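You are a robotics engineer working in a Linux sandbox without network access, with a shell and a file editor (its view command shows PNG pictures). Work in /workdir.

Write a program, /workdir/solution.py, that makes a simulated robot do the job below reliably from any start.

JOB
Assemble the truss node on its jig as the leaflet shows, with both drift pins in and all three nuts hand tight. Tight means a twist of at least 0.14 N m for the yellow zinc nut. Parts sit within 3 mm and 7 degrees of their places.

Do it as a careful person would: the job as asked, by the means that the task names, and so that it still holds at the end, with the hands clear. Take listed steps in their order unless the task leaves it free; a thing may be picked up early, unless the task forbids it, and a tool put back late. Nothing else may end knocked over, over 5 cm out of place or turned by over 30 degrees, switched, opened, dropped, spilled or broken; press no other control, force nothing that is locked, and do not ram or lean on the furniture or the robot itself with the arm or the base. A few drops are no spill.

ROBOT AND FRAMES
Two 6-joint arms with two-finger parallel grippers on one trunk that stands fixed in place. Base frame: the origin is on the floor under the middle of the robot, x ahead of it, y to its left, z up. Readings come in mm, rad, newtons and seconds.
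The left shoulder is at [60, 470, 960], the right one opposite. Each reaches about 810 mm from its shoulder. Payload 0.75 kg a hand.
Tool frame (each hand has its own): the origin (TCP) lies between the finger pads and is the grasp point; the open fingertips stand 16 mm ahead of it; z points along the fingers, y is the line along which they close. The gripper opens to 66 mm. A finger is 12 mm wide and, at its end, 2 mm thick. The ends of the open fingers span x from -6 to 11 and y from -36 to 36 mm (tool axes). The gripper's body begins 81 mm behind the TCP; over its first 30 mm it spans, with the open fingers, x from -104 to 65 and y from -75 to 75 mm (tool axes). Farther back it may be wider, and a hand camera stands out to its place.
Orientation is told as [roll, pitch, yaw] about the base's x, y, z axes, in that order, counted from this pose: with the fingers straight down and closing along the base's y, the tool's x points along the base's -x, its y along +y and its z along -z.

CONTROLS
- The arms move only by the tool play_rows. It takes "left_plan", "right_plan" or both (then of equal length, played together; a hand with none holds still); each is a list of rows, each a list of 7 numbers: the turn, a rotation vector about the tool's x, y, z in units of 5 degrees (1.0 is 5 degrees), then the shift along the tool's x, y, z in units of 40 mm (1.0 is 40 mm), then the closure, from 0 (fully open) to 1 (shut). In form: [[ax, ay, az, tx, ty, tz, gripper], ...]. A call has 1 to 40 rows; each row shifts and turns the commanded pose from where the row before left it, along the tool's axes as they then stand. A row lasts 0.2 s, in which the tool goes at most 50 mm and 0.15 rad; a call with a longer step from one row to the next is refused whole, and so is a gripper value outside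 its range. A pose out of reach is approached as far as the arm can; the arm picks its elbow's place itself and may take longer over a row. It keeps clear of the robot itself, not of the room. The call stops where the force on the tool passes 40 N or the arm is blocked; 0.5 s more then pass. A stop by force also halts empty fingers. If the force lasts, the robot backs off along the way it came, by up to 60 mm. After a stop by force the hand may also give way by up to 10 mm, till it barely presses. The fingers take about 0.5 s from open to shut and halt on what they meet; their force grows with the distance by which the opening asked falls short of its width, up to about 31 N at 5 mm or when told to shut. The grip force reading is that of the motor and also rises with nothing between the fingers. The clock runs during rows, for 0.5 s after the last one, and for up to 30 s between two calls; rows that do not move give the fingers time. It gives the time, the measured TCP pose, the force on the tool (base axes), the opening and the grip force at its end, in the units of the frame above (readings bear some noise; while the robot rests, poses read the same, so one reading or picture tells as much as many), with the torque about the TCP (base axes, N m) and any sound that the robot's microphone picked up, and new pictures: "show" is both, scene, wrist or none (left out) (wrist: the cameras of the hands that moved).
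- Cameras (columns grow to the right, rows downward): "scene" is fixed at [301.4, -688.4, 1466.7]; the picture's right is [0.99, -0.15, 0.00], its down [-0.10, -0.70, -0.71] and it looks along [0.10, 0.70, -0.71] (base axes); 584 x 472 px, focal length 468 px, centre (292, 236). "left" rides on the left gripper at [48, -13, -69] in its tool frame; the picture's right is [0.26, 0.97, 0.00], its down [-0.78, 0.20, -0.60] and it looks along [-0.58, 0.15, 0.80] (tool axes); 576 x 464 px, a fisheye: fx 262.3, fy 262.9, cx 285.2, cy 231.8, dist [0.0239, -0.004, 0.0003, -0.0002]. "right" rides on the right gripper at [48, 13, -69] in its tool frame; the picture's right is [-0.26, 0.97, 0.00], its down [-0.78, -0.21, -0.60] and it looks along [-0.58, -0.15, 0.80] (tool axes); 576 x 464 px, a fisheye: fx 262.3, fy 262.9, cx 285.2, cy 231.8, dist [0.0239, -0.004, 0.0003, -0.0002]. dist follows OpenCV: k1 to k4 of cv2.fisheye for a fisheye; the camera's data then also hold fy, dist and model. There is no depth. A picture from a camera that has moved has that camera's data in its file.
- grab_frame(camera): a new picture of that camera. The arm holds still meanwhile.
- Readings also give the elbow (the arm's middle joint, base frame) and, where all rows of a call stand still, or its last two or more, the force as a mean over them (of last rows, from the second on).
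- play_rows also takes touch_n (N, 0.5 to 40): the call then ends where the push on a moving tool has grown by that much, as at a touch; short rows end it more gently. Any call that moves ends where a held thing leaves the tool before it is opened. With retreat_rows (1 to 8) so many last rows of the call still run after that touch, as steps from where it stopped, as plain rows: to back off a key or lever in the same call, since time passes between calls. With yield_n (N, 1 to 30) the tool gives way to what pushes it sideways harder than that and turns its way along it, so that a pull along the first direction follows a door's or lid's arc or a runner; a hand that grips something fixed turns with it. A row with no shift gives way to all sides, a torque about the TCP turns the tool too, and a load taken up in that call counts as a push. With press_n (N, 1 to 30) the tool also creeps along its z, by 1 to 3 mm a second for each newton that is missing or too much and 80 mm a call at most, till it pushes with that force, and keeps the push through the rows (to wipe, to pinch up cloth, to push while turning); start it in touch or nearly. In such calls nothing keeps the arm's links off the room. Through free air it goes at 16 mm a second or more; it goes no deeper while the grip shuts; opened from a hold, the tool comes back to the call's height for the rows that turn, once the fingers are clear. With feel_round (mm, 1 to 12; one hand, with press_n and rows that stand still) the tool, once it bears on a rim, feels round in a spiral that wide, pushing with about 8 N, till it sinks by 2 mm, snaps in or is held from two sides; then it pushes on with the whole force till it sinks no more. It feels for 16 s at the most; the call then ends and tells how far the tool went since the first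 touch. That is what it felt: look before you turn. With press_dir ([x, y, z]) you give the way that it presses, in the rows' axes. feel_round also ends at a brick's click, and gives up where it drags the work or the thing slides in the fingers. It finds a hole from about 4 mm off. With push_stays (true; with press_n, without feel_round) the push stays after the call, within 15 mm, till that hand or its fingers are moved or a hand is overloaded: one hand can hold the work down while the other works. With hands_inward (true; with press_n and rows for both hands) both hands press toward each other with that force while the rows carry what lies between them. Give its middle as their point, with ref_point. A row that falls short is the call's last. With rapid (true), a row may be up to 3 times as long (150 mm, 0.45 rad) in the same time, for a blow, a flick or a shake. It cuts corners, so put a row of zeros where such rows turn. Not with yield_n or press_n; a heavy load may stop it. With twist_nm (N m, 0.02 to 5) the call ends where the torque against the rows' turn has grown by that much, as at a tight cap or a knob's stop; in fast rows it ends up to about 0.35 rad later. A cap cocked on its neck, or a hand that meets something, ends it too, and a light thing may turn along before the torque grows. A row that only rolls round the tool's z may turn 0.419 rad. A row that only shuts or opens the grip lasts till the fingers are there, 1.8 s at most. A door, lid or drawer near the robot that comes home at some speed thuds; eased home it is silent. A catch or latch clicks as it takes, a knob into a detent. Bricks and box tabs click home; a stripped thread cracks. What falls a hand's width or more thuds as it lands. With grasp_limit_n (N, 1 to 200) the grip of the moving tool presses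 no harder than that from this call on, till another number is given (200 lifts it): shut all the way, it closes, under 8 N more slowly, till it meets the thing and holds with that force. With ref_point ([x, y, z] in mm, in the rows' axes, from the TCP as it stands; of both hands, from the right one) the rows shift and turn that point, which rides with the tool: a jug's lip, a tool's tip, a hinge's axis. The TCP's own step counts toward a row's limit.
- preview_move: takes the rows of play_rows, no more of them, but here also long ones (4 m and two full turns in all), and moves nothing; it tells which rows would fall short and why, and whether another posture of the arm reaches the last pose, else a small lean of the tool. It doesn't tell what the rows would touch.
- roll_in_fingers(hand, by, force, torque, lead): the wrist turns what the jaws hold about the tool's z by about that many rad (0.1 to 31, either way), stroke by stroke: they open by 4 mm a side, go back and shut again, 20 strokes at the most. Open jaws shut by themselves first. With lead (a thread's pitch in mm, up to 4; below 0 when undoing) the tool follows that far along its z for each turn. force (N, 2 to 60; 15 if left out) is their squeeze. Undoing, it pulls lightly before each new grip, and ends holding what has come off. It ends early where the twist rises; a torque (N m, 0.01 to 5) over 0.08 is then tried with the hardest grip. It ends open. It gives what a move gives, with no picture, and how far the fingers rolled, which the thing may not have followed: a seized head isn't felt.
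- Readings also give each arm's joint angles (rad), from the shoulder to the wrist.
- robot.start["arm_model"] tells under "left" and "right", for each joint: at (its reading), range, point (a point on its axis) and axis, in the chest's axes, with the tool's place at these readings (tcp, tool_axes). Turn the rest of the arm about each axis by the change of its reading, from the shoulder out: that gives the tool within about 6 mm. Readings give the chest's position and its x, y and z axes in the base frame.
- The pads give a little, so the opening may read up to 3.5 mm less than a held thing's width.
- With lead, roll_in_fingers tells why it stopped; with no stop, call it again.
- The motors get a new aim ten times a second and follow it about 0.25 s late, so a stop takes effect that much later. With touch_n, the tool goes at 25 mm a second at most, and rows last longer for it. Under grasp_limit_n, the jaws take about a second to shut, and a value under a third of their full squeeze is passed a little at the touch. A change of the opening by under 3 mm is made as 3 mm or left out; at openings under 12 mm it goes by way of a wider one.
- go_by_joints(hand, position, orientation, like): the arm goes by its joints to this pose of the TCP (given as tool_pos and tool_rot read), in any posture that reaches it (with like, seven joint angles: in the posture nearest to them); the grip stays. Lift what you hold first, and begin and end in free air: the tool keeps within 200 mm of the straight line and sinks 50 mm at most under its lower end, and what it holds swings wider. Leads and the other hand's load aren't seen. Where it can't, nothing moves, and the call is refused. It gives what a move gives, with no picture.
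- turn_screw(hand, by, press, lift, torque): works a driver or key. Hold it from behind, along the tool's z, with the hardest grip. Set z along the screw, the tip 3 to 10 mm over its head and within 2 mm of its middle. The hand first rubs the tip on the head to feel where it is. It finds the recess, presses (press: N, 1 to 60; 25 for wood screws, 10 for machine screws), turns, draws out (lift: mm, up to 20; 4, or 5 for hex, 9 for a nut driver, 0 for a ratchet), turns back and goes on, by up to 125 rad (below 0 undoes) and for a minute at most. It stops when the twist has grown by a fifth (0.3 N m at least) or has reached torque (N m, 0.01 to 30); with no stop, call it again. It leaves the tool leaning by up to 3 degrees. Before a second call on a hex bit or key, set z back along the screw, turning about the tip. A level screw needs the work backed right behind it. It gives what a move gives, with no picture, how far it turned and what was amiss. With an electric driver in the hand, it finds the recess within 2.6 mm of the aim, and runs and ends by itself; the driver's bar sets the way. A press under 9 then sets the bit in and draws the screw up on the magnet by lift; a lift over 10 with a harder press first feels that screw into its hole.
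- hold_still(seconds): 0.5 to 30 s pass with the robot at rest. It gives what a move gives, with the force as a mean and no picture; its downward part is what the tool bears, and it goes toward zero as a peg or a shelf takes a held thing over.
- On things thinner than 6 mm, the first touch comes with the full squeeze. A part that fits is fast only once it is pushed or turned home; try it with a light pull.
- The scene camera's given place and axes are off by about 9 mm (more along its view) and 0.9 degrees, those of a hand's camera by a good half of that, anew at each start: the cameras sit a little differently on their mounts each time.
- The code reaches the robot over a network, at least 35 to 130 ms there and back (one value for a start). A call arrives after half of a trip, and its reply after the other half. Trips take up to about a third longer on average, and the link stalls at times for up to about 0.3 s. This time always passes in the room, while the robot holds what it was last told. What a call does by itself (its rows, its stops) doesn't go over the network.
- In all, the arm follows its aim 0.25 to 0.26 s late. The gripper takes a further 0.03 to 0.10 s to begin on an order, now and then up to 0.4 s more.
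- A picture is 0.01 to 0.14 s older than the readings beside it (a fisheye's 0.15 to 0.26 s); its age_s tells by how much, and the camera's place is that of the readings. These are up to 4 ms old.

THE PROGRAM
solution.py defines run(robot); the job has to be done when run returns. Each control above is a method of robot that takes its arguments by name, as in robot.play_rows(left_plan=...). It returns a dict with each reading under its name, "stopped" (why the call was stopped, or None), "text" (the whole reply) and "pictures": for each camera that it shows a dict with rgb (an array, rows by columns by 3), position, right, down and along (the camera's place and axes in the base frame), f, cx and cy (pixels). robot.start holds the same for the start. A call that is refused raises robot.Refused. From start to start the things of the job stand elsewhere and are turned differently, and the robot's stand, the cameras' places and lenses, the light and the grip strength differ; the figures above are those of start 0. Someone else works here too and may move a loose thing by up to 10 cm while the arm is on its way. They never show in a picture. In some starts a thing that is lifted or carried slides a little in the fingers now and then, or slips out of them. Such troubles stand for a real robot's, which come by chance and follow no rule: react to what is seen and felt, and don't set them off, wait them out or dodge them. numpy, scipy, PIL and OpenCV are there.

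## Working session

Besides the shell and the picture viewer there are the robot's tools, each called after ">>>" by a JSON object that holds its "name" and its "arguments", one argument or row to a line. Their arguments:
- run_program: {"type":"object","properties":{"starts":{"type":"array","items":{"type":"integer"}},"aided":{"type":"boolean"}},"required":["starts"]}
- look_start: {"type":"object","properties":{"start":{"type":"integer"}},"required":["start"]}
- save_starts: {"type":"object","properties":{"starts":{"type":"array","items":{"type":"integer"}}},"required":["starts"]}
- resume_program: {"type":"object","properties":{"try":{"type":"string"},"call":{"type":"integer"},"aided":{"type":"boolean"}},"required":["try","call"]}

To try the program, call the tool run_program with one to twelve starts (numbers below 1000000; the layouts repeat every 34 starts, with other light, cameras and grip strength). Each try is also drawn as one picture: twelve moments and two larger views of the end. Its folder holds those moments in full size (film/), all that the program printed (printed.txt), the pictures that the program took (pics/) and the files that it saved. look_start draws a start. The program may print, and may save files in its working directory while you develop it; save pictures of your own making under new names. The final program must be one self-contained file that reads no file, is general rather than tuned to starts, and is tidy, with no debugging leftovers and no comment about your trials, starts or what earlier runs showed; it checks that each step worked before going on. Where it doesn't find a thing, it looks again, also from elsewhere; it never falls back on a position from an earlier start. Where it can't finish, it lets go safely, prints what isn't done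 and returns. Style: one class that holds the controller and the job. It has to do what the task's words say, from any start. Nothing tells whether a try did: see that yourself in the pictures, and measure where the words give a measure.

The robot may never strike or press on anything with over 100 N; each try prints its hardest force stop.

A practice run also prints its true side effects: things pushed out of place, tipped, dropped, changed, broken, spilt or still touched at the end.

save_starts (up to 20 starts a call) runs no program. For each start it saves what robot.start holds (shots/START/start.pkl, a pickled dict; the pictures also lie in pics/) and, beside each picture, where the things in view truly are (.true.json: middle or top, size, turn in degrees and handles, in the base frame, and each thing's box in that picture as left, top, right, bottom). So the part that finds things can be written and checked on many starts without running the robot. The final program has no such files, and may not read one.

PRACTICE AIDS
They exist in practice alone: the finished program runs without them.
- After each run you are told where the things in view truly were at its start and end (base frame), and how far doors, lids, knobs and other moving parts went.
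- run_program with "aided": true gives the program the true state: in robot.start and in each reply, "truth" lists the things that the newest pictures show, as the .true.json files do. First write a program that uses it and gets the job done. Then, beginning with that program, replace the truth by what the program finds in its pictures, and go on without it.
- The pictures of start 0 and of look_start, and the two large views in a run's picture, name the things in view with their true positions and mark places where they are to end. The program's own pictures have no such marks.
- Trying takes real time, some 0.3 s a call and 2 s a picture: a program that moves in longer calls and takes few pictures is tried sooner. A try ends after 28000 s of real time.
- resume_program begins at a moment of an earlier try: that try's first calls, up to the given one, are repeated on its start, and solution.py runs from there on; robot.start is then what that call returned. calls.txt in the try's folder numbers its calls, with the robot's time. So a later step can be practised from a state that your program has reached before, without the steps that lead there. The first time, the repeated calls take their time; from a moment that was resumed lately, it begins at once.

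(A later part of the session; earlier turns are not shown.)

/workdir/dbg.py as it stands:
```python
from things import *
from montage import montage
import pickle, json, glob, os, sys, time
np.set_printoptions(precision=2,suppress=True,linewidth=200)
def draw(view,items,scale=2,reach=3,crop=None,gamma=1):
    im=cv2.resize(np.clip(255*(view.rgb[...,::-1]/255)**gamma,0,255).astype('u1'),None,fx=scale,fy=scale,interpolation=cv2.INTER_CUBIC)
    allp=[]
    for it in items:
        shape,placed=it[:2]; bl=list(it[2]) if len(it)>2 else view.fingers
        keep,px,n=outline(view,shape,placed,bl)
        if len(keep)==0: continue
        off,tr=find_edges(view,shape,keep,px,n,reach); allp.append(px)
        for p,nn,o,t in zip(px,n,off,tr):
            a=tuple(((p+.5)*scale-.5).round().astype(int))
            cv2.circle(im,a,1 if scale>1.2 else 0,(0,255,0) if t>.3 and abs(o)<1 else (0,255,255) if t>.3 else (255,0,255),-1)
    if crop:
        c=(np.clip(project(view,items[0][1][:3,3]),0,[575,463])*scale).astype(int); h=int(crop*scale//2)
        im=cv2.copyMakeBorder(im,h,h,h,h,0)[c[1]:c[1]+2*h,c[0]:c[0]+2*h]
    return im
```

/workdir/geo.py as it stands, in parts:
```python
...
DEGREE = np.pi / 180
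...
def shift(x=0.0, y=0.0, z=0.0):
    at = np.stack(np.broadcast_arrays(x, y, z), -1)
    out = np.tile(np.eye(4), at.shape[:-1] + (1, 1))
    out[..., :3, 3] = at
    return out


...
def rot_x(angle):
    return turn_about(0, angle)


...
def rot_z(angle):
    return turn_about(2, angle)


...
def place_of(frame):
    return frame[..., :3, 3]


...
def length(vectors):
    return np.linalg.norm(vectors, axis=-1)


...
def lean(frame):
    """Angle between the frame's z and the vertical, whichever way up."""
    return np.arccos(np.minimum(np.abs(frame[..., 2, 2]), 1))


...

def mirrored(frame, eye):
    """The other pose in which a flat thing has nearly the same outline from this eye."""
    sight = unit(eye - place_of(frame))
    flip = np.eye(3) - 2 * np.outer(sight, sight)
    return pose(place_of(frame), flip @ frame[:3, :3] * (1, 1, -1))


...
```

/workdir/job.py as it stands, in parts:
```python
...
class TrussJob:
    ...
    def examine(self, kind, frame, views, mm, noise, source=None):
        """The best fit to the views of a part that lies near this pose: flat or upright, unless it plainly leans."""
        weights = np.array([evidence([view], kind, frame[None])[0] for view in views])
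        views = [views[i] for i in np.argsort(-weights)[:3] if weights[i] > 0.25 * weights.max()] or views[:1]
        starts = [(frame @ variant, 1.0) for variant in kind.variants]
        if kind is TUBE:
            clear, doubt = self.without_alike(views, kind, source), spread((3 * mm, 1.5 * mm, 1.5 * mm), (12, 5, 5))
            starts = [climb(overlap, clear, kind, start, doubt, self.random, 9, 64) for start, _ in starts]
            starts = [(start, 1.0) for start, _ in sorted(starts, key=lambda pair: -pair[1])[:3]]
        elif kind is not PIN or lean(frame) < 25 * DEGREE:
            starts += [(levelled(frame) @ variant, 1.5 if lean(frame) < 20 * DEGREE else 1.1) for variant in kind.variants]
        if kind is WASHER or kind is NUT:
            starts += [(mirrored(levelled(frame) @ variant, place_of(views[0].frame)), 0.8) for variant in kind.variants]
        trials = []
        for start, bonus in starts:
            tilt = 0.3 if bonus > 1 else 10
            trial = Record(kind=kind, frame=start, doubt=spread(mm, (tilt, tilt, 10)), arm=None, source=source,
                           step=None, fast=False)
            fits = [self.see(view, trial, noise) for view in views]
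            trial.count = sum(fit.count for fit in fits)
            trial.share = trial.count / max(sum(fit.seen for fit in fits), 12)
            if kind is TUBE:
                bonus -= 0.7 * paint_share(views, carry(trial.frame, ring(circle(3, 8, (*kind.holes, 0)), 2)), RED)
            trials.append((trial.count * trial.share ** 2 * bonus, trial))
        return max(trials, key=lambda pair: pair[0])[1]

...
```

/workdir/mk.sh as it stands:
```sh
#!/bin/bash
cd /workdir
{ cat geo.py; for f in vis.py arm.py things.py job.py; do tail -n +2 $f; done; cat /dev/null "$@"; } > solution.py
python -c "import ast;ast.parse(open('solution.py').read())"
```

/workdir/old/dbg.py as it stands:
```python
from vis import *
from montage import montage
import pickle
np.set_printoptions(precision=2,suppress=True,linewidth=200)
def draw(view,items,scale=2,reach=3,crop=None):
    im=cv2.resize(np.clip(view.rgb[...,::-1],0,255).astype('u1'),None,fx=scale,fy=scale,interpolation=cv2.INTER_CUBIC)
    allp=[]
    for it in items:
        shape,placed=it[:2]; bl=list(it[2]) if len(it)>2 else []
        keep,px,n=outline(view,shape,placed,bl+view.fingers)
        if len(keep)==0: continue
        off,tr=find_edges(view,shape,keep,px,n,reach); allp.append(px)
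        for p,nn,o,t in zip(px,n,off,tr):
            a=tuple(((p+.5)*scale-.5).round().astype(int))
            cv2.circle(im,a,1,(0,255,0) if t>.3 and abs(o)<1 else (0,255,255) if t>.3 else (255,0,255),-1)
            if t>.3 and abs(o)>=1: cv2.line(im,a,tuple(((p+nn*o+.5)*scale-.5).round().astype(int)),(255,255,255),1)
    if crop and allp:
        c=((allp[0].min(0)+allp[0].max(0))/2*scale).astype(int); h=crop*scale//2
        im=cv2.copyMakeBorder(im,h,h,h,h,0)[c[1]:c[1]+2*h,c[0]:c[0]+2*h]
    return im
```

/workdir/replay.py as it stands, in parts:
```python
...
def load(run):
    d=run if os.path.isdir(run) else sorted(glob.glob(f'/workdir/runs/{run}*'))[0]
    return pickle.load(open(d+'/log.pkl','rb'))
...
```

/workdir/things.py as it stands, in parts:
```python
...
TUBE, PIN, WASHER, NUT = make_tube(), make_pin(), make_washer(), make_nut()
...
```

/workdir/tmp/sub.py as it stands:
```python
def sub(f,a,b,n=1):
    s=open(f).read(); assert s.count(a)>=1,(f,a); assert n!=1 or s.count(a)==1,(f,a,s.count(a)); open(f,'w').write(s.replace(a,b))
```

View /workdir/tmp/o.png

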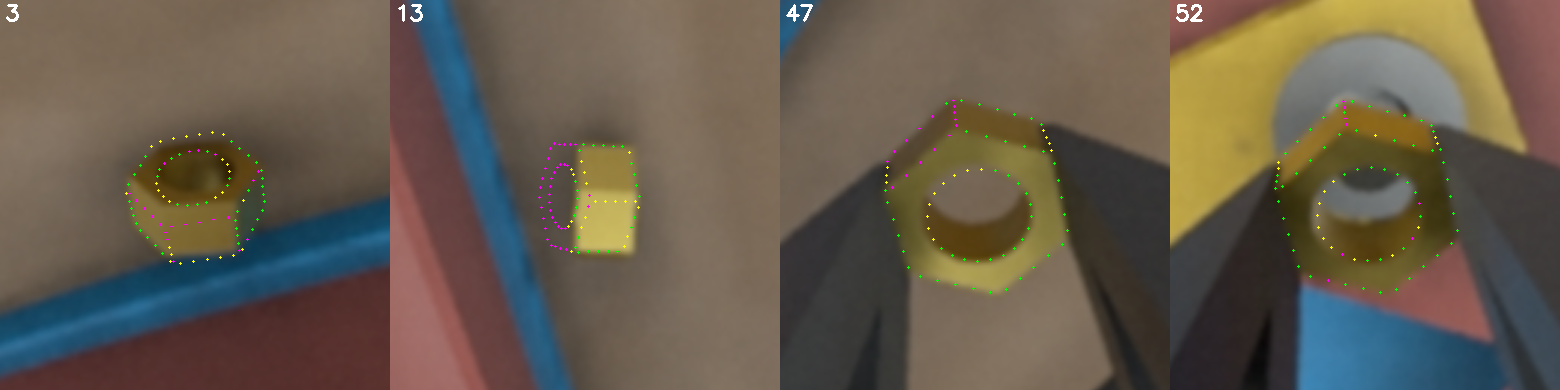

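```bash
cd /workdir && python - <<'E'
exec(open('tmp/sub.py').read())
sub('geo.py','''def mirrored(frame, eye):''','''def tipped(frame, turn):
    """The pose with its z laid level, and then turned about the vertical."""
    return shift(*place_of(frame)) @ rot_z(np.arctan2(frame[0, 2], -frame[1, 2]) + turn) @ rot_x(np.pi / 2)


def mirrored(frame, eye):''')
sub('job.py','''        if kind is WASHER or kind is NUT:
            starts +=''','''        if kind is not TUBE and lean(frame) > 45 * DEGREE:
            starts += [(tipped(frame, turn), 1.0) for turn in (-0.4, 0, 0.4)]
        if kind is WASHER or kind is NUT:
            starts +=''')
E
./mk.sh dev.py; for r in 49 54 41; do python show.py 028_start$r 0 999 | grep -B9 "'ok': False" | cut -c1-150 | grep -v "   jig"; echo; done
```

```text
   held washer v262 share 0.27 n 16 change [0.05 0.02 0.04] [ 0.09  0.14 -0.07] w 25.0
   go place miss [ 0.04 -0.49 -1.46] turn [0.01 0.11 0.12] z 819.9
   held washer v264 share 0.27 n 16 change [ 0.02  0.05 -0.25] [0.03 0.34 0.03] w 25.0
   go settle miss [1.52 1.09 4.  ] turn [-0.13 -0.36  0.19] z 816.6
   go settle miss [ 1.18 -0.67 -0.54] turn [ 0.09 -0.05 -0.22] z 816.6
   go settle miss [-1.6  -3.1  -2.77] turn [0.04 0.83 0.33] z 816.6
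   go settle miss [1.91 2.66 8.28] turn [-0.17 -0.7  -0.03] z 816.6
   enter {'ok': False, 'misses': 0}

   held washer v267 share 0.20 n 12 change [-0.01 -0.01 -0.14] [-0.11  0.2   0.04] w 25.0
   go settle miss [ 0.32 -2.01 -1.68] turn [ 0.29  0.29 -0.08] z 818.3
   go settle miss [0.84 1.71 2.8 ] turn [-0.09 -0.41  0.2 ] z 818.3
   go settle miss [ 0.07 -0.85 -2.87] turn [ 0.1  -0.07 -0.11] z 818.3
   go settle miss [0.47 0.23 0.03] turn [ 0.04 -0.14  0.01] z 818.3
   go enter miss [1.33 2.27 8.14] turn [ 0.07 -0.67  0.02] z 807.3
   held washer v273 share 0.19 n 11 change [-0.02 -0.01 -0.07] [-0.12  0.13  0.04] w 25.0
   enter {'ok': False, 'misses': 0}

   held washer v258 share 0.33 n 20 change [0.   0.06 0.3 ] [ 0.29 -1.07  0.13] w 24.8
   go settle miss [1.04 0.27 2.29] turn [-0.17  0.48 -0.01] z 817.0
   go settle miss [ 0.88 -0.5   0.82] turn [-0.19  0.29 -0.09] z 817.0
   go settle miss [ 1.19 -0.86 -0.54] turn [ 0.17 -0.3  -0.03] z 817.0
   go settle miss [ 1.68  0.4  -0.24] turn [-0.27  0.02  0.3 ] z 817.0
   go enter miss [2.01 0.59 7.43] turn [-0.16  0.62  0.31] z 806.0
   held washer v264 share 0.33 n 17 change [-0.01 -0.09 -0.21] [-0.07  0.43 -0.05] w 24.8
   enter {'ok': False, 'misses': 0}
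```

```bash
cd /workdir && cat tmp/f1.py; python tmp/f1.py 028_start49 258 275 | cut -c1-230; python tmp/f1.py 028_start54 262 274 | cut -c1-230
```

```text
from replay import *
log=load(sys.argv[1]); a,b=map(int,sys.argv[2:4]); i=-1
for e in log:
    if e['name']!='note':
        i+=1
        if 'o' in e and 't' in e['o']: o=e['o']
    if a<=i<=b and e.get('what')=='follow':
        print(i,e['by'],'F' if e['free'] else '-','dq',((e['way'][-1]-e['q0'])*1000).round().astype(int),'err',((e['q']-e['way'][-1])*1000).round().astype(int),'lag',((e['aim']-e['q'])*1000).round().astype(int),'drift',(e['drift']*1000).round().astype(int),np.round(o[e['arm']+'_contact_force']).astype(int))
258 go F dq [  0 -77  -9 -34  81  44] err [-1 -6  5 -4 -3  2] lag [ -1 -30 -14   4   1  -2] drift [-1  2  1  5 -3 -4] [ 1  0 -3]
261 travel F dq [  775   494 -1042  -341   420  1285] err [ 3 -4 12 -1 -7 -2] lag [ -1  -5 -13  -2   3   5] drift [-2  2 -6  1  3  1] [-2 -2  2]
263 go F dq [ -6  21  15   2 -36   2] err [-1  2  1  0 -1  2] lag [-3 -8 -9  3  1  3] drift [-1  1 -7  1  4  1] [-4 -4  0]
265 go F dq [  0  -6  15   0 -19  -2] err [ -1  -1 -10   3   5   1] lag [ -2 -44   1   1  -4  -3] drift [-1  2 -2  1  2  1] [ 9 11 -2]
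266 go F dq [ 1  1 10 -3 -5 -1] err [-2  1 -1 -1 -1 -5] lag [ 2 -8 -2 -1 -1  3] drift [-1  2 -1  1  2  1] [1 2 2]
267 go F dq [ 2 -1  1  1  1  5] err [-2  0  6  1  8  4] lag [  3 -45  -9   3  -4   0] drift [ 0  1 -1  1  1 -1] [ 1  1 -3]
268 go F dq [ 2  0 -6 -1 -8 -4] err [  0  -5 -16   3   9  -2] lag [  3 -40  -1   1 -12  -2] drift [ 0  1  7  1 -3  0] [ 4  5 -2]
269 go F dq [ 0 -3  9 -2  7  2] err [ 0 -1  0 -2  1  0] lag [  2 -44   3  -1  -2   3] drift [ 0  1  7  1 -4  0] [ 9 11 -2]
270 go F dq [  0 -32 -56   1  88  -2] err [ 0 -1  3 -1  1 -3] lag [  2 -44 -10   0  -3   0] drift [ 0  2  5  1 -4  0] [-1  0 -3]
272 travel F dq [  0  21  46   2 -69   6] err [  0   4 -13   0   8  -4] lag [  2 -12  10   3 -12   6] drift [ 0 -2  6  0 -4  2] [2 2 2]
274 go F dq [  0  18  21   2 -33   4] err [  1  -5  11  -2 -10   8] lag [ 1 -6 -6  5  1 -4] drift [0 0 1 1 1 1] [2 1 2]
264 travel F dq [  968   528 -1104  -449   380  1231] err [  0   9 -11   5   3  -5] lag [  2 -17   9  -3  -8   3] drift [ 0 -5  6 -1 -2  2] [2 1 2]
266 go F dq [  1   7  35  -9 -47   4] err [-1 -1  1  5  2 -1] lag [  3 -14   4  -7  -8   5] drift [ 0 -4  5 -4 -3  3] [1 1 2]
268 go F dq [  2   1   8  -7 -16   1] err [ 0 -1  6 -7 -1  2] lag [  2 -13  -1   2  -7   3] drift [ 0 -4  2  0 -2  3] [-2 -2  0]
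269 go F dq [ 0  1 -6  7  1 -2] err [ 0 -1 -6  3  0  2] lag [  2 -14  -7  -1  -8  -1] drift [ 0 -4  5 -2 -3  2] [-6 -6  1]
270 go F dq [ 0  1  6 -3  0 -2] err [  0   0  11  -1 -12  -2] lag [  2 -14  -8  -1   5   2] drift [ 0 -4  0 -2  0  2] [0 0 0]
271 go F dq [  0   0 -11   1  12   2] err [ 0  0  1  0 -3  0] lag [  2 -14 -14   1   5   4] drift [ 0 -4 -1 -1  2  2] [-2 -4  0]
272 go - dq [  0  16   7   1 -20  -2] err [ 0 -9 -7  0  4  2] lag [ 1 -4  2  1 -8 -1] drift [ 0 -4 -1 -1  2  2] [-4 -6  7]
274 go F dq [  1 -18  -1  -3  29   1] err [ -1  -1 -14   3  11   0] lag [  2 -47   1  -5  -7   3] drift [ 0 -4  2 -3 -4  2] [ 2  0 -4]
```

```bash
cd /workdir && cat > tmp/f5.py <<'E'
from replay import *
R=[]
for run in sorted(glob.glob('runs/02[78]*')):
    log=load(run); last=None
    for e in log:
        if e.get('what')=='follow': last=e
        if e.get('what')=='go' and e['by']=='settle' and last['load']<0.1 and length(e['miss'])<9:
            R.append((last['q'][2],*np.abs(last['q']-last['way'][-1])*1000,length(e['miss'][:2]),abs(e['miss'][2])))
R=np.array(R)
for a,b in zip((0.5,0.62,0.68,0.74,0.8,0.9,1.1,1.4),(0.62,0.68,0.74,0.8,0.9,1.1,1.4,2.7)):
    m=(R[:,0]>=a)&(R[:,0]<b); print(a,b,m.sum(),np.sqrt((R[m,1:]**2).mean(0)) if m.any() else '')
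E
python tmp/f5.py
```

```text
0.5 0.62 5 [ 2.14  7.66 17.57  1.59  7.11  2.55  6.98  3.35]
0.62 0.68 4 [ 1.83  6.25 12.18  9.96  9.32 11.41  1.12  0.91]
0.68 0.74 12 [1.19 3.97 6.01 8.88 5.32 9.32 1.24 1.89]
0.74 0.8 63 [1.18 3.71 7.23 6.02 5.73 6.83 1.49 2.59]
0.8 0.9 94 [1.   4.2  7.31 2.36 6.65 3.15 1.17 2.  ]
0.9 1.1 134 [1.37 3.71 5.65 3.32 5.38 4.06 1.23 1.82]
1.1 1.4 102 [1.15 2.7  4.   3.75 4.06 4.5  1.39 1.52]
1.4 2.7 177 [1.66 2.32 2.91 4.15 4.08 5.1  0.99 0.96]
```

>>> {"name": "run_program", "arguments": {
  "starts": [97,99,95,94,44,53,67,51,40,42,48,64]
}}

```text
start 97: the program ran to its end; ended at 293 s after 186 calls; force stops 0; side effects: none; picture: runs/031_start97/film.png
truly, at the start (base frame, mm): long flat brace middle [470.0, 423.0, 765.0], turned -109.0 degrees; short flat brace middle [551.0, 395.0, 765.0], turned -109.0 degrees; tube strut middle [604.0, 227.0, 757.0], turned -142.0 degrees; drift pin middle [578.0, -235.0, 792.0], turned -90.0 degrees; drift pin middle [578.0, -315.0, 792.0], turned -90.0 degrees; large washer middle [493.0, -216.0, 759.0], turned -90.0 degrees; large washer middle [493.0, -274.0, 759.0], turned -90.0 degrees; large washer middle [493.0, -332.0, 759.0], turned -90.0 degrees; yellow zinc nut middle [584.0, 15.0, 757.0], turned 38.0 degrees; yellow zinc nut middle [657.0, -129.0, 745.0], turned -1.0 degrees; yellow zinc nut middle [447.0, -128.0, 757.0], turned 121.0 degrees
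truly, at the end (base frame, mm): long flat brace middle [470.0, 423.0, 765.0], turned -109.0 degrees; short flat brace middle [551.0, 395.0, 765.0], turned -109.0 degrees; tube strut middle [604.0, 227.0, 757.0], turned -142.0 degrees; drift pin middle [578.0, -235.0, 792.0], turned -90.0 degrees; drift pin middle [578.0, -315.0, 792.0], turned -90.0 degrees; large washer middle [493.0, -216.0, 759.0], turned -90.0 degrees; large washer middle [493.0, -274.0, 759.0], turned -90.0 degrees; large washer middle [493.0, -332.0, 759.0], turned -90.0 degrees; yellow zinc nut middle [592.0, 17.0, 751.0], turned 55.0 degrees; yellow zinc nut middle [657.0, -129.0, 745.0], turned -1.0 degrees; yellow zinc nut middle [447.0, -128.0, 757.0], turned 121.0 degrees; brace rest middle [551.0, 395.0, 750.0], turned -109.0 degrees; fixings holder middle [496.0, -274.0, 760.0], turned -90.0 degrees
dragged nut
no way was found to handle the nut
no way was found to handle the nut
no way was found to handle the nut
no way was found to handle the nut
no way was found to handle the nut
no way was found to handle the nut
no way was found to handle the nut
no way was found to handle the nut
no way was found to handle the nut
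no way was found to handle the nut
no way was found to handle the nut
no way was found to handle the nut
no way was found to handle the nut
no way was found to handle the nut
no way was found to handle the nut
no way was found to handle the nut
no way was found to handle the nut
no way was found to handle the nut
no way was found to handle the nut
no way was found to handle the nut
no way was found to handle the nut
no way was found to handle the nut
no way was found to handle the nut
no way was found to handle the nut
Not done: tube strut, long brace, short brace, left drift pin, right drift pin, middle washer, left washer, right washer, middle nut, left nut, right nut

start 99: the program ran to its end; ended at 1720 s after 723 calls; force stops 0; side effects: none; picture: runs/031_start99/film.png
truly, at the start (base frame, mm): long flat brace middle [360.0, 355.0, 765.0], turned -88.0 degrees; short flat brace middle [445.0, 359.0, 765.0], turned -88.0 degrees; tube strut middle [555.0, 459.0, 765.0], turned 174.0 degrees; drift pin middle [665.0, -217.0, 792.0], turned -79.0 degrees; drift pin middle [680.0, -296.0, 792.0], turned -79.0 degrees; large washer middle [578.0, -215.0, 759.0], turned -79.0 degrees; large washer middle [589.0, -272.0, 759.0], turned -79.0 degrees; large washer middle [600.0, -329.0, 759.0], turned -79.0 degrees; yellow zinc nut middle [379.0, -224.0, 745.0], turned -164.0 degrees; yellow zinc nut middle [524.0, 42.0, 757.0], turned -172.0 degrees; yellow zinc nut middle [555.0, -433.0, 745.0], turned -76.0 degrees; brace rest middle [445.0, 359.0, 750.0], turned -88.0 degrees
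truly, at the end (base frame, mm): long flat brace middle [522.0, 143.0, 780.0], turned 44.0 degrees; short flat brace middle [513.0, -72.0, 780.0], turned -45.0 degrees; tube strut middle [546.0, 30.0, 780.0], turned -90.0 degrees; drift pin middle [569.0, 189.0, 795.0], turned -134.0 degrees; drift pin middle [550.0, -107.0, 795.0], turned -71.0 degrees; large washer middle [486.0, 31.0, 785.0], turned -116.0 degrees; large washer middle [478.0, 97.0, 785.0], turned -24.0 degrees; large washer middle [478.0, -37.0, 785.0], turned -68.0 degrees; yellow zinc nut middle [477.0, 97.0, 792.0], turned -72.0 degrees; yellow zinc nut middle [485.0, 30.0, 792.0], turned -174.0 degrees; yellow zinc nut middle [477.0, -37.0, 792.0], turned -44.0 degrees; brace rest middle [445.0, 359.0, 750.0], turned -88.0 degrees; fixings holder middle [591.0, -272.0, 760.0], turned -79.0 degrees
dragged nut
the long brace didn't go on
the right washer didn't go on
twist 0.3
twist 0.34
twist 0.43
The truss node is assembled.

start 95: the program ran to its end; ended at 2289 s after 1296 calls; force stops 0; side effects: none; picture: runs/031_start95/film.png
truly, at the start (base frame, mm): long flat brace middle [436.0, 438.0, 765.0], turned -88.0 degrees; short flat brace middle [521.0, 441.0, 765.0], turned -88.0 degrees; tube strut middle [696.0, 399.0, 759.0], turned 119.0 degrees; drift pin middle [528.0, -205.0, 792.0], turned -94.0 degrees; drift pin middle [522.0, -285.0, 792.0], turned -94.0 degrees; large washer middle [445.0, -181.0, 759.0], turned -94.0 degrees; large washer middle [440.0, -239.0, 759.0], turned -94.0 degrees; large washer middle [436.0, -296.0, 759.0], turned -94.0 degrees; yellow zinc nut middle [321.0, -114.0, 750.0], turned -86.0 degrees; yellow zinc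 nut middle [638.0, -270.0, 745.0], turned 177.0 degrees; yellow zinc nut middle [500.0, -379.0, 745.0], turned -127.0 degrees
truly, at the end (base frame, mm): long flat brace middle [474.0, 193.0, 780.0], turned 45.0 degrees; short flat brace middle [463.0, -22.0, 780.0], turned 136.0 degrees; tube strut middle [496.0, 79.0, 780.0], turned -90.0 degrees; drift pin middle [519.0, 239.0, 794.0], turned -55.0 degrees; drift pin middle [499.0, -57.0, 795.0], turned -83.0 degrees; large washer middle [435.0, 81.0, 785.0], turned -126.0 degrees; large washer middle [428.0, 146.0, 785.0], turned -67.0 degrees; large washer middle [427.0, 13.0, 785.0], turned -134.0 degrees; yellow zinc nut middle [435.0, 80.0, 792.0], turned 173.0 degrees; yellow zinc nut middle [427.0, 147.0, 792.0], turned 178.0 degrees; yellow zinc nut middle [427.0, 13.0, 802.0], turned -33.0 degrees; brace rest middle [521.0, 441.0, 750.0], turned -88.0 degrees; fixings holder middle [443.0, -239.0, 760.0], turned -94.0 degrees
the right washer didn't go on
the right washer didn't go on
the right washer didn't go on
twist 0.31
the left arm was stopped in row 7 (left hand): the held thing left the tool; the commanded pose is now the measured one
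twist 0.31
the right arm was stopped in row 6 (right hand): the held thing left the tool; the commanded pose is now the measured one
the right arm was stopped in row 10 (right hand): the held thing left the tool; the commanded pose is now the measured one
Not done: right nut

start 94: the program ran to its end; ended at 1263 s after 555 calls; force stops 0; side effects: none; picture: runs/031_start94/film.png
truly, at the start (base frame, mm): long flat brace middle [356.0, 351.0, 765.0], turned -96.0 degrees; short flat brace middle [440.0, 342.0, 765.0], turned -96.0 degrees; tube strut middle [525.0, 387.0, 765.0], turned 176.0 degrees; drift pin middle [464.0, -284.0, 792.0], turned -81.0 degrees; drift pin middle [477.0, -363.0, 792.0], turned -81.0 degrees; large washer middle [377.0, -280.0, 759.0], turned -81.0 degrees; large washer middle [387.0, -337.0, 759.0], turned -81.0 degrees; large washer middle [396.0, -394.0, 759.0], turned -81.0 degrees; yellow zinc nut middle [570.0, -477.0, 745.0], turned 174.0 degrees; yellow zinc nut middle [517.0, -107.0, 757.0], turned 106.0 degrees; yellow zinc nut middle [672.0, -171.0, 745.0], turned 89.0 degrees; fixings holder middle [389.0, -337.0, 760.0], turned -81.0 degrees; brace rest middle [440.0, 342.0, 750.0], turned -96.0 degrees
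truly, at the end (base frame, mm): long flat brace middle [473.0, 93.0, 780.0], turned -135.0 degrees; short flat brace middle [462.0, -122.0, 780.0], turned 135.0 degrees; tube strut middle [495.0, -20.0, 780.0], turned -91.0 degrees; drift pin middle [519.0, 139.0, 794.0], turned -149.0 degrees; drift pin middle [498.0, -158.0, 794.0], turned -24.0 degrees; large washer middle [436.0, -20.0, 785.0], turned -111.0 degrees; large washer middle [427.0, 48.0, 785.0], turned -100.0 degrees; large washer middle [428.0, -86.0, 785.0], turned -114.0 degrees; yellow zinc nut middle [427.0, 47.0, 792.0], turned -86.0 degrees; yellow zinc nut middle [435.0, -20.0, 792.0], turned -152.0 degrees; yellow zinc nut middle [427.0, -87.0, 792.0], turned -118.0 degrees; fixings holder middle [389.0, -337.0, 760.0], turned -81.0 degrees; brace rest middle [440.0, 342.0, 750.0], turned -96.0 degrees
twist 0.5
twist 0.45
twist 0.04
twist 0.52
The truss node is assembled.

start 44: the program ran to its end; ended at 1510 s after 668 calls; force stops 0; side effects: none; picture: runs/031_start44/film.png
truly, at the start (base frame, mm): long flat brace middle [431.0, 245.0, 765.0], turned -103.0 degrees; short flat brace middle [514.0, 227.0, 765.0], turned -103.0 degrees; tube strut middle [322.0, 215.0, 757.0], turned -9.0 degrees; drift pin middle [538.0, -461.0, 792.0], turned -118.0 degrees; drift pin middle [501.0, -532.0, 792.0], turned -118.0 degrees; large washer middle [471.0, -406.0, 759.0], turned -118.0 degrees; large washer middle [444.0, -457.0, 759.0], turned -118.0 degrees; large washer middle [417.0, -508.0, 759.0], turned -118.0 degrees; yellow zinc nut middle [473.0, -227.0, 757.0], turned 62.0 degrees; yellow zinc nut middle [626.0, -466.0, 745.0], turned -107.0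 degrees; yellow zinc nut middle [640.0, -180.0, 745.0], turned 148.0 degrees; brace rest middle [514.0, 227.0, 750.0], turned -103.0 degrees; fixings holder middle [446.0, -458.0, 760.0], turned -118.0 degrees
truly, at the end (base frame, mm): long flat brace middle [473.0, -6.0, 780.0], turned -135.0 degrees; short flat brace middle [463.0, -223.0, 780.0], turned 136.0 degrees; tube strut middle [496.0, -120.0, 780.0], turned -90.0 degrees; drift pin middle [519.0, 40.0, 794.0], turned -121.0 degrees; drift pin middle [499.0, -258.0, 795.0], turned -72.0 degrees; large washer middle [436.0, -120.0, 785.0], turned -101.0 degrees; large washer middle [428.0, -53.0, 785.0], turned -160.0 degrees; large washer middle [428.0, -187.0, 785.0], turned -114.0 degrees; yellow zinc nut middle [435.0, -120.0, 792.0], turned 131.0 degrees; yellow zinc nut middle [427.0, -53.0, 792.0], turned -85.0 degrees; yellow zinc nut middle [427.0, -187.0, 792.0], turned -44.0 degrees; fixings holder middle [446.0, -458.0, 760.0], turned -118.0 degrees; brace rest middle [514.0, 227.0, 750.0], turned -103.0 degrees
the tube strut didn't go on
the long brace didn't go on
the right arm was stopped in row 9 (right hand): the held thing left the tool; the commanded pose is now the measured one
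twist 0.4
the left nut didn't go on
the left nut didn't go on
the left nut didn't go on
twist 0.47
twist 0.47
The truss node is assembled.

start 53: the program ran to its end; ended at 1494 s after 630 calls; force stops 0; side effects: none; picture: runs/031_start53/film.png
truly, at the start (base frame, mm): long flat brace middle [338.0, 449.0, 765.0], turned -102.0 degrees; short flat brace middle [421.0, 431.0, 765.0], turned -102.0 degrees; tube strut middle [678.0, 392.0, 757.0], turned -136.0 degrees; drift pin middle [534.0, -231.0, 792.0], turned -95.0 degrees; drift pin middle [527.0, -311.0, 792.0], turned -95.0 degrees; large washer middle [450.0, -206.0, 759.0], turned -95.0 degrees; large washer middle [446.0, -264.0, 759.0], turned -95.0 degrees; large washer middle [441.0, -321.0, 759.0], turned -95.0 degrees; yellow zinc nut middle [402.0, -114.0, 757.0], turned 150.0 degrees; yellow zinc nut middle [405.0, -200.0, 755.0], turned -14.0 degrees; yellow zinc nut middle [488.0, -99.0, 757.0], turned 169.0 degrees; fixings holder middle [448.0, -264.0, 760.0], turned -95.0 degrees
truly, at the end (base frame, mm): long flat brace middle [473.0, 193.0, 780.0], turned -135.0 degrees; short flat brace middle [463.0, -23.0, 780.0], turned 136.0 degrees; tube strut middle [495.0, 80.0, 780.0], turned -90.0 degrees; drift pin middle [520.0, 239.0, 795.0], turned -156.0 degrees; drift pin middle [499.0, -58.0, 795.0], turned -98.0 degrees; large washer middle [435.0, 81.0, 785.0], turned -127.0 degrees; large washer middle [427.0, 147.0, 785.0], turned -69.0 degrees; large washer middle [427.0, 13.0, 785.0], turned -114.0 degrees; yellow zinc nut middle [427.0, 147.0, 792.0], turned -83.0 degrees; yellow zinc nut middle [427.0, 13.0, 792.0], turned 36.0 degrees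; yellow zinc nut middle [435.0, 80.0, 792.0], turned 174.0 degrees; brace rest middle [421.0, 431.0, 750.0], turned -102.0 degrees; fixings holder middle [448.0, -264.0, 760.0], turned -95.0 degrees
the right arm was stopped in row 8 (right hand): the held thing left the tool; the commanded pose is now the measured one
the middle washer didn't go on
twist 0.39
twist 0.32
twist 0.03
twist 0.02
twist 0.32
The truss node is assembled.

start 67: the program ran to its end; ended at 1405 s after 638 calls; force stops 0; side effects: none; picture: runs/031_start67/film.png
truly, at the start (base frame, mm): long flat brace middle [343.0, 387.0, 765.0], turned -76.0 degrees; short flat brace middle [425.0, 407.0, 765.0], turned -76.0 degrees; tube strut middle [579.0, 163.0, 757.0], turned -164.0 degrees; drift pin middle [466.0, -309.0, 792.0], turned -104.0 degrees; drift pin middle [447.0, -387.0, 792.0], turned -104.0 degrees; large washer middle [388.0, -272.0, 759.0], turned -104.0 degrees; large washer middle [374.0, -328.0, 759.0], turned -104.0 degrees; large washer middle [360.0, -384.0, 759.0], turned -104.0 degrees; yellow zinc nut middle [348.0, -141.0, 757.0], turned -47.0 degrees; yellow zinc nut middle [596.0, -66.0, 745.0], turned -125.0 degrees; yellow zinc nut middle [600.0, -207.0, 745.0], turned 38.0 degrees; fixings holder middle [376.0, -328.0, 760.0], turned -104.0 degrees; brace rest middle [425.0, 407.0, 750.0], turned -76.0 degrees
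truly, at the end (base frame, mm): long flat brace middle [424.0, 142.0, 780.0], turned -135.0 degrees; short flat brace middle [413.0, -73.0, 780.0], turned -45.0 degrees; tube strut middle [446.0, 29.0, 780.0], turned -90.0 degrees; drift pin middle [469.0, 189.0, 795.0], turned -179.0 degrees; drift pin middle [448.0, -108.0, 795.0], turned -69.0 degrees; large washer middle [386.0, 31.0, 785.0], turned -55.0 degrees; large washer middle [378.0, 98.0, 785.0], turned -159.0 degrees; large washer middle [377.0, -37.0, 785.0], turned -106.0 degrees; yellow zinc nut middle [377.0, 97.0, 792.0], turned -135.0 degrees; yellow zinc nut middle [377.0, -37.0, 792.0], turned 115.0 degrees; yellow zinc nut middle [385.0, 30.0, 792.0], turned 90.0 degrees; brace rest middle [425.0, 407.0, 750.0], turned -76.0 degrees; fixings holder middle [376.0, -328.0, 760.0], turned -104.0 degrees
the middle washer didn't go on
the left washer didn't go on
twist 0.41
the nut isn't where it was
twist 0.42
the right nut didn't go on
dragged nut
dragged nut
dragged nut
twist 0.43
The truss node is assembled.

start 51: the program ran to its end; ended at 1342 s after 603 calls; force stops 0; side effects: none; picture: runs/031_start51/film.png
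truly, at the start (base frame, mm): long flat brace middle [351.0, 312.0, 765.0], turned -80.0 degrees; short flat brace middle [435.0, 326.0, 765.0], turned -80.0 degrees; tube strut middle [688.0, 411.0, 757.0], turned 173.0 degrees; drift pin middle [615.0, -324.0, 792.0], turned -109.0 degrees; drift pin middle [589.0, -399.0, 792.0], turned -109.0 degrees; large washer middle [540.0, -279.0, 759.0], turned -109.0 degrees; large washer middle [522.0, -334.0, 759.0], turned -109.0 degrees; large washer middle [503.0, -389.0, 759.0], turned -109.0 degrees; yellow zinc nut middle [607.0, -76.0, 745.0], turned -142.0 degrees; yellow zinc nut middle [300.0, -385.0, 745.0], turned 64.0 degrees; yellow zinc nut middle [353.0, -253.0, 745.0], turned 55.0 degrees; fixings holder middle [524.0, -335.0, 760.0], turned -109.0 degrees; brace rest middle [435.0, 326.0, 750.0], turned -80.0 degrees
truly, at the end (base frame, mm): long flat brace middle [474.0, 93.0, 780.0], turned 45.0 degrees; short flat brace middle [463.0, -123.0, 780.0], turned 136.0 degrees; tube strut middle [496.0, -19.0, 780.0], turned -90.0 degrees; drift pin middle [520.0, 140.0, 795.0], turned -11.0 degrees; drift pin middle [498.0, -158.0, 795.0], turned -45.0 degrees; large washer middle [436.0, -20.0, 785.0], turned -68.0 degrees; large washer middle [428.0, 48.0, 785.0], turned -97.0 degrees; large washer middle [428.0, -87.0, 785.0], turned -114.0 degrees; yellow zinc nut middle [427.0, 47.0, 792.0], turned -74.0 degrees; yellow zinc nut middle [427.0, -87.0, 792.0], turned 36.0 degrees; yellow zinc nut middle [435.0, -20.0, 792.0], turned -69.0 degrees; brace rest middle [435.0, 326.0, 750.0], turned -80.0 degrees; fixings holder middle [524.0, -335.0, 760.0], turned -109.0 degrees
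the tube strut didn't go on
the right drift pin didn't go on
the middle washer didn't go on
the middle nut didn't go on
twist 0.43
twist 0.45
twist 0.03
twist 0.44
The truss node is assembled.

start 40: the program ran to its end; ended at 1247 s after 541 calls; force stops 0; side effects: none; picture: runs/031_start40/film.png
truly, at the start (base frame, mm): long flat brace middle [394.0, 313.0, 765.0], turned -85.0 degrees; short flat brace middle [479.0, 320.0, 765.0], turned -85.0 degrees; tube strut middle [610.0, 332.0, 764.0], turned -100.0 degrees; drift pin middle [466.0, -289.0, 792.0], turned -90.0 degrees; drift pin middle [466.0, -369.0, 792.0], turned -90.0 degrees; large washer middle [381.0, -271.0, 759.0], turned -90.0 degrees; large washer middle [381.0, -329.0, 759.0], turned -90.0 degrees; large washer middle [381.0, -387.0, 759.0], turned -90.0 degrees; yellow zinc nut middle [644.0, -312.0, 745.0], turned 125.0 degrees; yellow zinc nut middle [390.0, -495.0, 745.0], turned 158.0 degrees; yellow zinc nut middle [420.0, -199.0, 757.0], turned -81.0 degrees; brace rest middle [479.0, 320.0, 750.0], turned -85.0 degrees; fixings holder middle [384.0, -329.0, 760.0], turned -90.0 degrees
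truly, at the end (base frame, mm): long flat brace middle [474.0, 93.0, 780.0], turned 45.0 degrees; short flat brace middle [463.0, -122.0, 780.0], turned 134.0 degrees; tube strut middle [496.0, -19.0, 780.0], turned -90.0 degrees; drift pin middle [519.0, 139.0, 794.0], turned 34.0 degrees; drift pin middle [498.0, -158.0, 794.0], turned -110.0 degrees; large washer middle [436.0, -20.0, 785.0], turned -116.0 degrees; large washer middle [428.0, 48.0, 785.0], turned -120.0 degrees; large washer middle [428.0, -87.0, 785.0], turned -114.0 degrees; yellow zinc nut middle [427.0, 47.0, 792.0], turned 176.0 degrees; yellow zinc nut middle [427.0, -87.0, 792.0], turned -137.0 degrees; yellow zinc nut middle [435.0, -20.0, 792.0], turned 171.0 degrees; fixings holder middle [384.0, -329.0, 760.0], turned -90.0 degrees; brace rest middle [479.0, 320.0, 750.0], turned -85.0 degrees
the left drift pin didn't go on
twist 0.46
twist 0.43
twist 0.47
The truss node is assembled.

start 42: the program ran to its end; ended at 1358 s after 604 calls; force stops 0; side effects: none; picture: runs/031_start42/film.png
truly, at the start (base frame, mm): long flat brace middle [330.0, 408.0, 765.0], turned -98.0 degrees; short flat brace middle [414.0, 396.0, 765.0], turned -98.0 degrees; tube strut middle [535.0, 403.0, 765.0], turned -21.0 degrees; drift pin middle [476.0, -184.0, 792.0], turned -87.0 degrees; drift pin middle [481.0, -264.0, 792.0], turned -87.0 degrees; large washer middle [390.0, -170.0, 759.0], turned -87.0 degrees; large washer middle [393.0, -228.0, 759.0], turned -87.0 degrees; large washer middle [397.0, -286.0, 759.0], turned -87.0 degrees; yellow zinc nut middle [297.0, -307.0, 755.0], turned 159.0 degrees; yellow zinc nut middle [553.0, -289.0, 745.0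], turned -143.0 degrees; yellow zinc nut middle [582.0, -127.0, 745.0], turned 30.0 degrees; fixings holder middle [396.0, -228.0, 760.0], turned -87.0 degrees; brace rest middle [414.0, 396.0, 750.0], turned -98.0 degrees; truss node leaflet middle [746.0, -36.0, 873.0], turned -97.0 degrees
truly, at the end (base frame, mm): long flat brace middle [424.0, 193.0, 780.0], turned 45.0 degrees; short flat brace middle [414.0, -23.0, 780.0], turned 135.0 degrees; tube strut middle [445.0, 79.0, 780.0], turned -90.0 degrees; drift pin middle [469.0, 239.0, 794.0], turned -4.0 degrees; drift pin middle [449.0, -58.0, 795.0], turned -55.0 degrees; large washer middle [385.0, 81.0, 785.0], turned -129.0 degrees; large washer middle [377.0, 146.0, 785.0], turned -66.0 degrees; large washer middle [378.0, 13.0, 785.0], turned -107.0 degrees; yellow zinc nut middle [377.0, 147.0, 792.0], turned -7.0 degrees; yellow zinc nut middle [377.0, 13.0, 792.0], turned -126.0 degrees; yellow zinc nut middle [385.0, 80.0, 792.0], turned 97.0 degrees; brace rest middle [414.0, 396.0, 750.0], turned -98.0 degrees; fixings holder middle [396.0, -228.0, 760.0], turned -87.0 degrees
the tube strut didn't go on
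the middle washer didn't go on
twist 0.44
the right arm was stopped in row 4 (right hand): the held thing left the tool; the commanded pose is now the measured one
twist 0.48
twist 0.45
The truss node is assembled.

start 48: the program ran to its end; ended at 1571 s after 687 calls; force stops 0; side effects: none; picture: runs/031_start48/film.png
truly, at the start (base frame, mm): long flat brace middle [402.0, 428.0, 765.0], turned -83.0 degrees; short flat brace middle [486.0, 439.0, 765.0], turned -83.0 degrees; tube strut middle [614.0, 482.0, 764.0], turned -105.0 degrees; drift pin middle [616.0, -214.0, 792.0], turned -80.0 degrees; drift pin middle [629.0, -293.0, 792.0], turned -80.0 degrees; large washer middle [529.0, -211.0, 759.0], turned -80.0 degrees; large washer middle [539.0, -268.0, 759.0], turned -80.0 degrees; large washer middle [549.0, -325.0, 759.0], turned -80.0 degrees; yellow zinc nut middle [497.0, -38.0, 757.0], turned 7.0 degrees; yellow zinc nut middle [326.0, -120.0, 745.0], turned -83.0 degrees; yellow zinc nut middle [339.0, -44.0, 745.0], turned -10.0 degrees; brace rest middle [486.0, 439.0, 750.0], turned -83.0 degrees
truly, at the end (base frame, mm): long flat brace middle [524.0, 193.0, 780.0], turned 45.0 degrees; short flat brace middle [513.0, -23.0, 780.0], turned -45.0 degrees; tube strut middle [545.0, 80.0, 780.0], turned -90.0 degrees; drift pin middle [570.0, 239.0, 795.0], turned -144.0 degrees; drift pin middle [548.0, -58.0, 795.0], turned -53.0 degrees; large washer middle [485.0, 81.0, 785.0], turned -85.0 degrees; large washer middle [478.0, 148.0, 785.0], turned -99.0 degrees; large washer middle [478.0, 14.0, 785.0], turned -113.0 degrees; yellow zinc nut middle [485.0, 80.0, 792.0], turned 28.0 degrees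; yellow zinc nut middle [477.0, 13.0, 792.0], turned 31.0 degrees; yellow zinc nut middle [477.0, 147.0, 792.0], turned -34.0 degrees; brace rest middle [486.0, 439.0, 750.0], turned -83.0 degrees; fixings holder middle [541.0, -268.0, 760.0], turned -80.0 degrees
the left washer didn't go on
the left washer didn't go on
twist 0.54
twist 0.47
the fingers missed the nut
twist 0.42
The truss node is assembled.

start 64: the program ran to its end; ended at 1992 s after 1147 calls; force stops 0; side effects: none; picture: runs/031_start64/film.png
truly, at the start (base frame, mm): long flat brace middle [328.0, 390.0, 765.0], turned -82.0 degrees; short flat brace middle [412.0, 402.0, 765.0], turned -82.0 degrees; tube strut middle [434.0, 250.0, 757.0], turned -87.0 degrees; drift pin middle [579.0, -266.0, 792.0], turned -87.0 degrees; drift pin middle [583.0, -346.0, 792.0], turned -87.0 degrees; large washer middle [494.0, -252.0, 759.0], turned -87.0 degrees; large washer middle [496.0, -310.0, 759.0], turned -87.0 degrees; large washer middle [499.0, -368.0, 759.0], turned -87.0 degrees; yellow zinc nut middle [663.0, -204.0, 745.0], turned 74.0 degrees; yellow zinc nut middle [549.0, -28.0, 757.0], turned -151.0 degrees; yellow zinc nut middle [300.0, -309.0, 745.0], turned 77.0 degrees; fixings holder middle [499.0, -310.0, 760.0], turned -87.0 degrees; brace rest middle [412.0, 402.0, 750.0], turned -82.0 degrees
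truly, at the end (base frame, mm): long flat brace middle [474.0, 143.0, 780.0], turned 45.0 degrees; short flat brace middle [463.0, -73.0, 780.0], turned -45.0 degrees; tube strut middle [495.0, 30.0, 780.0], turned -90.0 degrees; drift pin middle [521.0, 189.0, 795.0], turned -145.0 degrees; drift pin middle [498.0, -108.0, 794.0], turned -55.0 degrees; large washer middle [435.0, 31.0, 785.0], turned 124.0 degrees; large washer middle [428.0, 98.0, 785.0], turned -98.0 degrees; large washer middle [428.0, -37.0, 785.0], turned -113.0 degrees; yellow zinc nut middle [427.0, 97.0, 792.0], turned 168.0 degrees; yellow zinc nut middle [435.0, 30.0, 792.0], turned -148.0 degrees; yellow zinc nut middle [427.0, -37.0, 802.0], turned 166.0 degrees; brace rest middle [412.0, 402.0, 750.0], turned -82.0 degrees; fixings holder middle [499.0, -310.0, 760.0], turned -87.0 degrees
the left drift pin didn't go on
twist 0.39
twist 0.38
the right nut didn't go on
the right nut didn't go on
Not done: right nut
```

```bash
cd /workdir; python show.py 031_start64 0 2000 | grep "^==" | awk '{print $2,$3,$5}' | uniq -c -w 10 | tr '\n' ';'; echo; python show.py 031_start95 0 2000 | grep "^==" | awk '{print $2,$3,$5}' | uniq -c -w 10 | tr '\n' ';'
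```

```text
      2 tube strut 0;      1 long brace 77;      1 short brace 103;      3 left drift call;      1 right drift call;      1 middle washer 217;      1 left washer 242;      1 right washer 267;      2 middle nut 294;      1 left nut 384;      1 left nut 413;     25 right nut 472;
      2 tube strut 0;      1 long brace 80;      1 short brace 106;      2 left drift call;      2 right drift call;      1 middle washer 235;      2 left washer 261;      5 right washer 312;      2 middle nut 393;      1 left nut 494;      3 left nut 516;     25 right nut 619;
```

```bash
cd /workdir && python show.py 031_start64 472 600 | cut -c1-170 | grep -v "   jig" | grep -v "go lift" | grep -v "   parts"| head -75
```

```text
   inspect nut v472 share 0.43 n 30 change [0.09 0.06 0.69] at [423.23  93.98 792.74] onjig [67.26 67.24 52.69] yaw -162.2 lean 0.1
== right nut call 472 index 472
   plan nut held False right cost 1.03 -> right nut [ 67.18 -67.18  52.  ] toolz [-0.07 -0.05 -1.  ] took 0.1
   inspect nut v477 share 0.73 n 65 change [0.83 0.04 1.88] at [ 292.87 -311.47  745.06] onjig [ -59.13 -339.46    5.04] yaw 110.1 lean 0.0
   plan nut held False right cost 1.28 -> right nut [ 67.18 -67.18  52.  ] toolz [-0.06 -0.07 -1.  ] took 0.1
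   go close_in miss [ 0.16  1.07 -0.16] turn [-0.02  0.14  0.19] z 781.9
   go settle miss [0.19 0.19 1.35] turn [-0.08  0.16 -0.16] z 769.9
   go pick miss [ 0.57 -0.81 -0.13] turn [-0.2   0.2  -0.21] z 757.9
   held nut v483 share 0.28 n 19 change [0.54 0.59 0.53] [ 1.69 -2.01 -0.44] w 18.2
   plan nut held True right cost 0.25 -> right nut [ 67.18 -67.18  52.  ] toolz [-0. -0.  1.] took 0.0
   held nut v486 share 0.28 n 19 change [-0.05 -0.04  0.39] [ 0.34 -0.6   0.06] w 18.2
   go place miss [-0.82  0.07 -1.11] turn [ 0.17  0.04 -0.06] z 823.1
   held nut v488 share 0.27 n 18 change [-0.25 -0.07  0.15] [-0.11  0.52 -0.04] w 18.2
   go settle miss [ 0.81 -0.71  1.7 ] turn [ 0.16  0.14 -0.04] z 820.3
   go settle miss [2.   1.22 1.98] turn [-0.35 -0.24  0.24] z 820.3
   go settle miss [-1.09  0.41  0.96] turn [-0.01 -0.27 -0.1 ] z 820.3
   go settle miss [-0.25  0.99  0.86] turn [-0.26 -0.37 -0.19] z 820.3
   go catch_thread miss [2.15 3.72 4.9 ] turn [-0.79 -0.28 -0.04] z 812.8
   go catch_thread miss [0.49 2.89 4.3 ] turn [-0.7  -0.02 -0.21] z 824.8
   enter {'ok': False, 'misses': 0}
   go place miss [ 1.1  0.6 -1.4] turn [-0.08  0.13  0.13] z 827.3
   mishap {}
== right nut call 497 index 497
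   plan nut held True right cost 0.28 -> right nut [ 67.18 -67.18  52.  ] toolz [-0. -0.  1.] took 0.0
   held nut v500 share 0.31 n 20 change [-0.05  0.11 -0.43] [0.01 0.73 0.09] w 18.2
   go place miss [-0.96 -2.92 -1.59] turn [-0.44 -0.16 -0.28] z 822.9
   held nut v502 share 0.23 n 16 change [ 0.06  0.06 -0.13] [0.04 0.39 0.06] w 18.2
   go settle miss [1.44 0.1  0.35] turn [-0.01  0.33 -0.06] z 819.7
   go settle miss [-0.02 -0.47 -3.17] turn [ 0.28 -0.21  0.4 ] z 819.7
   go settle miss [0.38 1.24 3.53] turn [ 0.13  0.38 -0.19] z 819.7
   go settle miss [-2.27  0.09 -0.81] turn [-0.07 -0.27 -0.21] z 819.7
   go catch_thread miss [ 0.94 -0.16  4.59] turn [0.15 0.12 0.12] z 812.2
509 play_rows go/follow/follow/play 6 t 1113.2 right [421.4, -27.7, 826.3] w 0.0 F [0.5, -0.3, -3.4] stopped in row 6 (right hand): the held thing left the tool; the comm
   go catch_thread miss [0.51 0.24 1.02] turn [-0.22 -0.12  0.26] z 823.2
   enter {'ok': False, 'misses': 1}
   go place miss [-0.37  1.11  1.32] turn [ 0.09  0.12 -0.27] z 826.7
   mishap {}
== right nut call 513 index 513
== right nut call 571 index 571
== right nut call 597 index 597
```

```bash
cd /workdir && python show.py 031_start95 619 790 -q | cut -c1-170 | grep -v "   jig" | grep -v "   parts"| head -48
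```

```text
   inspect nut v619 share 0.46 n 34 change [-0.02  0.09  0.38] at [427.83 143.74 792.43] onjig [67.16 67.27 52.38] yaw -152.2 lean 0.1
== right nut call 619 index 619
   plan nut held False right cost 1.08 -> right nut [ 67.18 -67.18  52.  ] toolz [ 0.17  0.05 -0.98] took 0.2
   inspect nut v624 share 0.84 n 74 change [0.11 0.31 1.46] at [ 498.74 -382.93  744.81] onjig [ 141.62 -458.91    4.79] yaw 21.9 lean 0.0
   plan nut held False right cost 1.08 -> right nut [ 67.18 -67.18  52.  ] toolz [ 0.16  0.06 -0.98] took 0.1
629 play_rows go/follow/follow/play 7 t 1353.9 right [504.0, -382.1, 792.9] w 0.0 F [-1.5, -0.3, -0.3] stopped in row 6 (right hand): the held thing left the tool; the co
   mishap {}
== right nut call 632 index 632
   plan nut held False right cost 0.66 -> right nut [ 67.18 -67.18  52.  ] toolz [ 0.14 -0.11 -0.98] took 0.1
   inspect nut v641 share 0.89 n 71 change [ 0.11  0.93 -1.7 ] at [ 491.7  -385.29  746.26] onjig [ 134.51 -461.34    6.24] yaw 80.8 lean 0.0
   plan nut held False right cost 0.89 -> right nut [ 67.18 -67.18  52.  ] toolz [ 0.13 -0.11 -0.98] took 0.1
   held nut v649 share 0.81 n 62 change [0.17 0.2  1.19] [ 0.53 -1.07 -0.48] w 18.4
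   plan nut held True right cost 0.28 -> right nut [ 67.18 -67.18  52.  ] toolz [ 0. -0.  1.] took 0.0
   held nut v652 share 0.91 n 71 change [-0.06 -0.07 -0.09] [-0.08  0.41  0.12] w 18.4
   held nut v654 share 0.88 n 68 change [ 0.01 -0.02  0.05] [-0.09 -0.16 -0.02] w 18.4
   enter {'ok': False, 'misses': 0}
659 play_rows go/follow/follow/play 14 t 1402.5 right [428.7, 15.9, 828.0] w 0.0 F [4.6, 5.6, 0.0] stopped in row 10 (right hand): the held thing left the tool; the comma
   mishap {}
== right nut call 662 index 662
== right nut call 720 index 720
== right nut call 746 index 746
== right nut call 772 index 772
```

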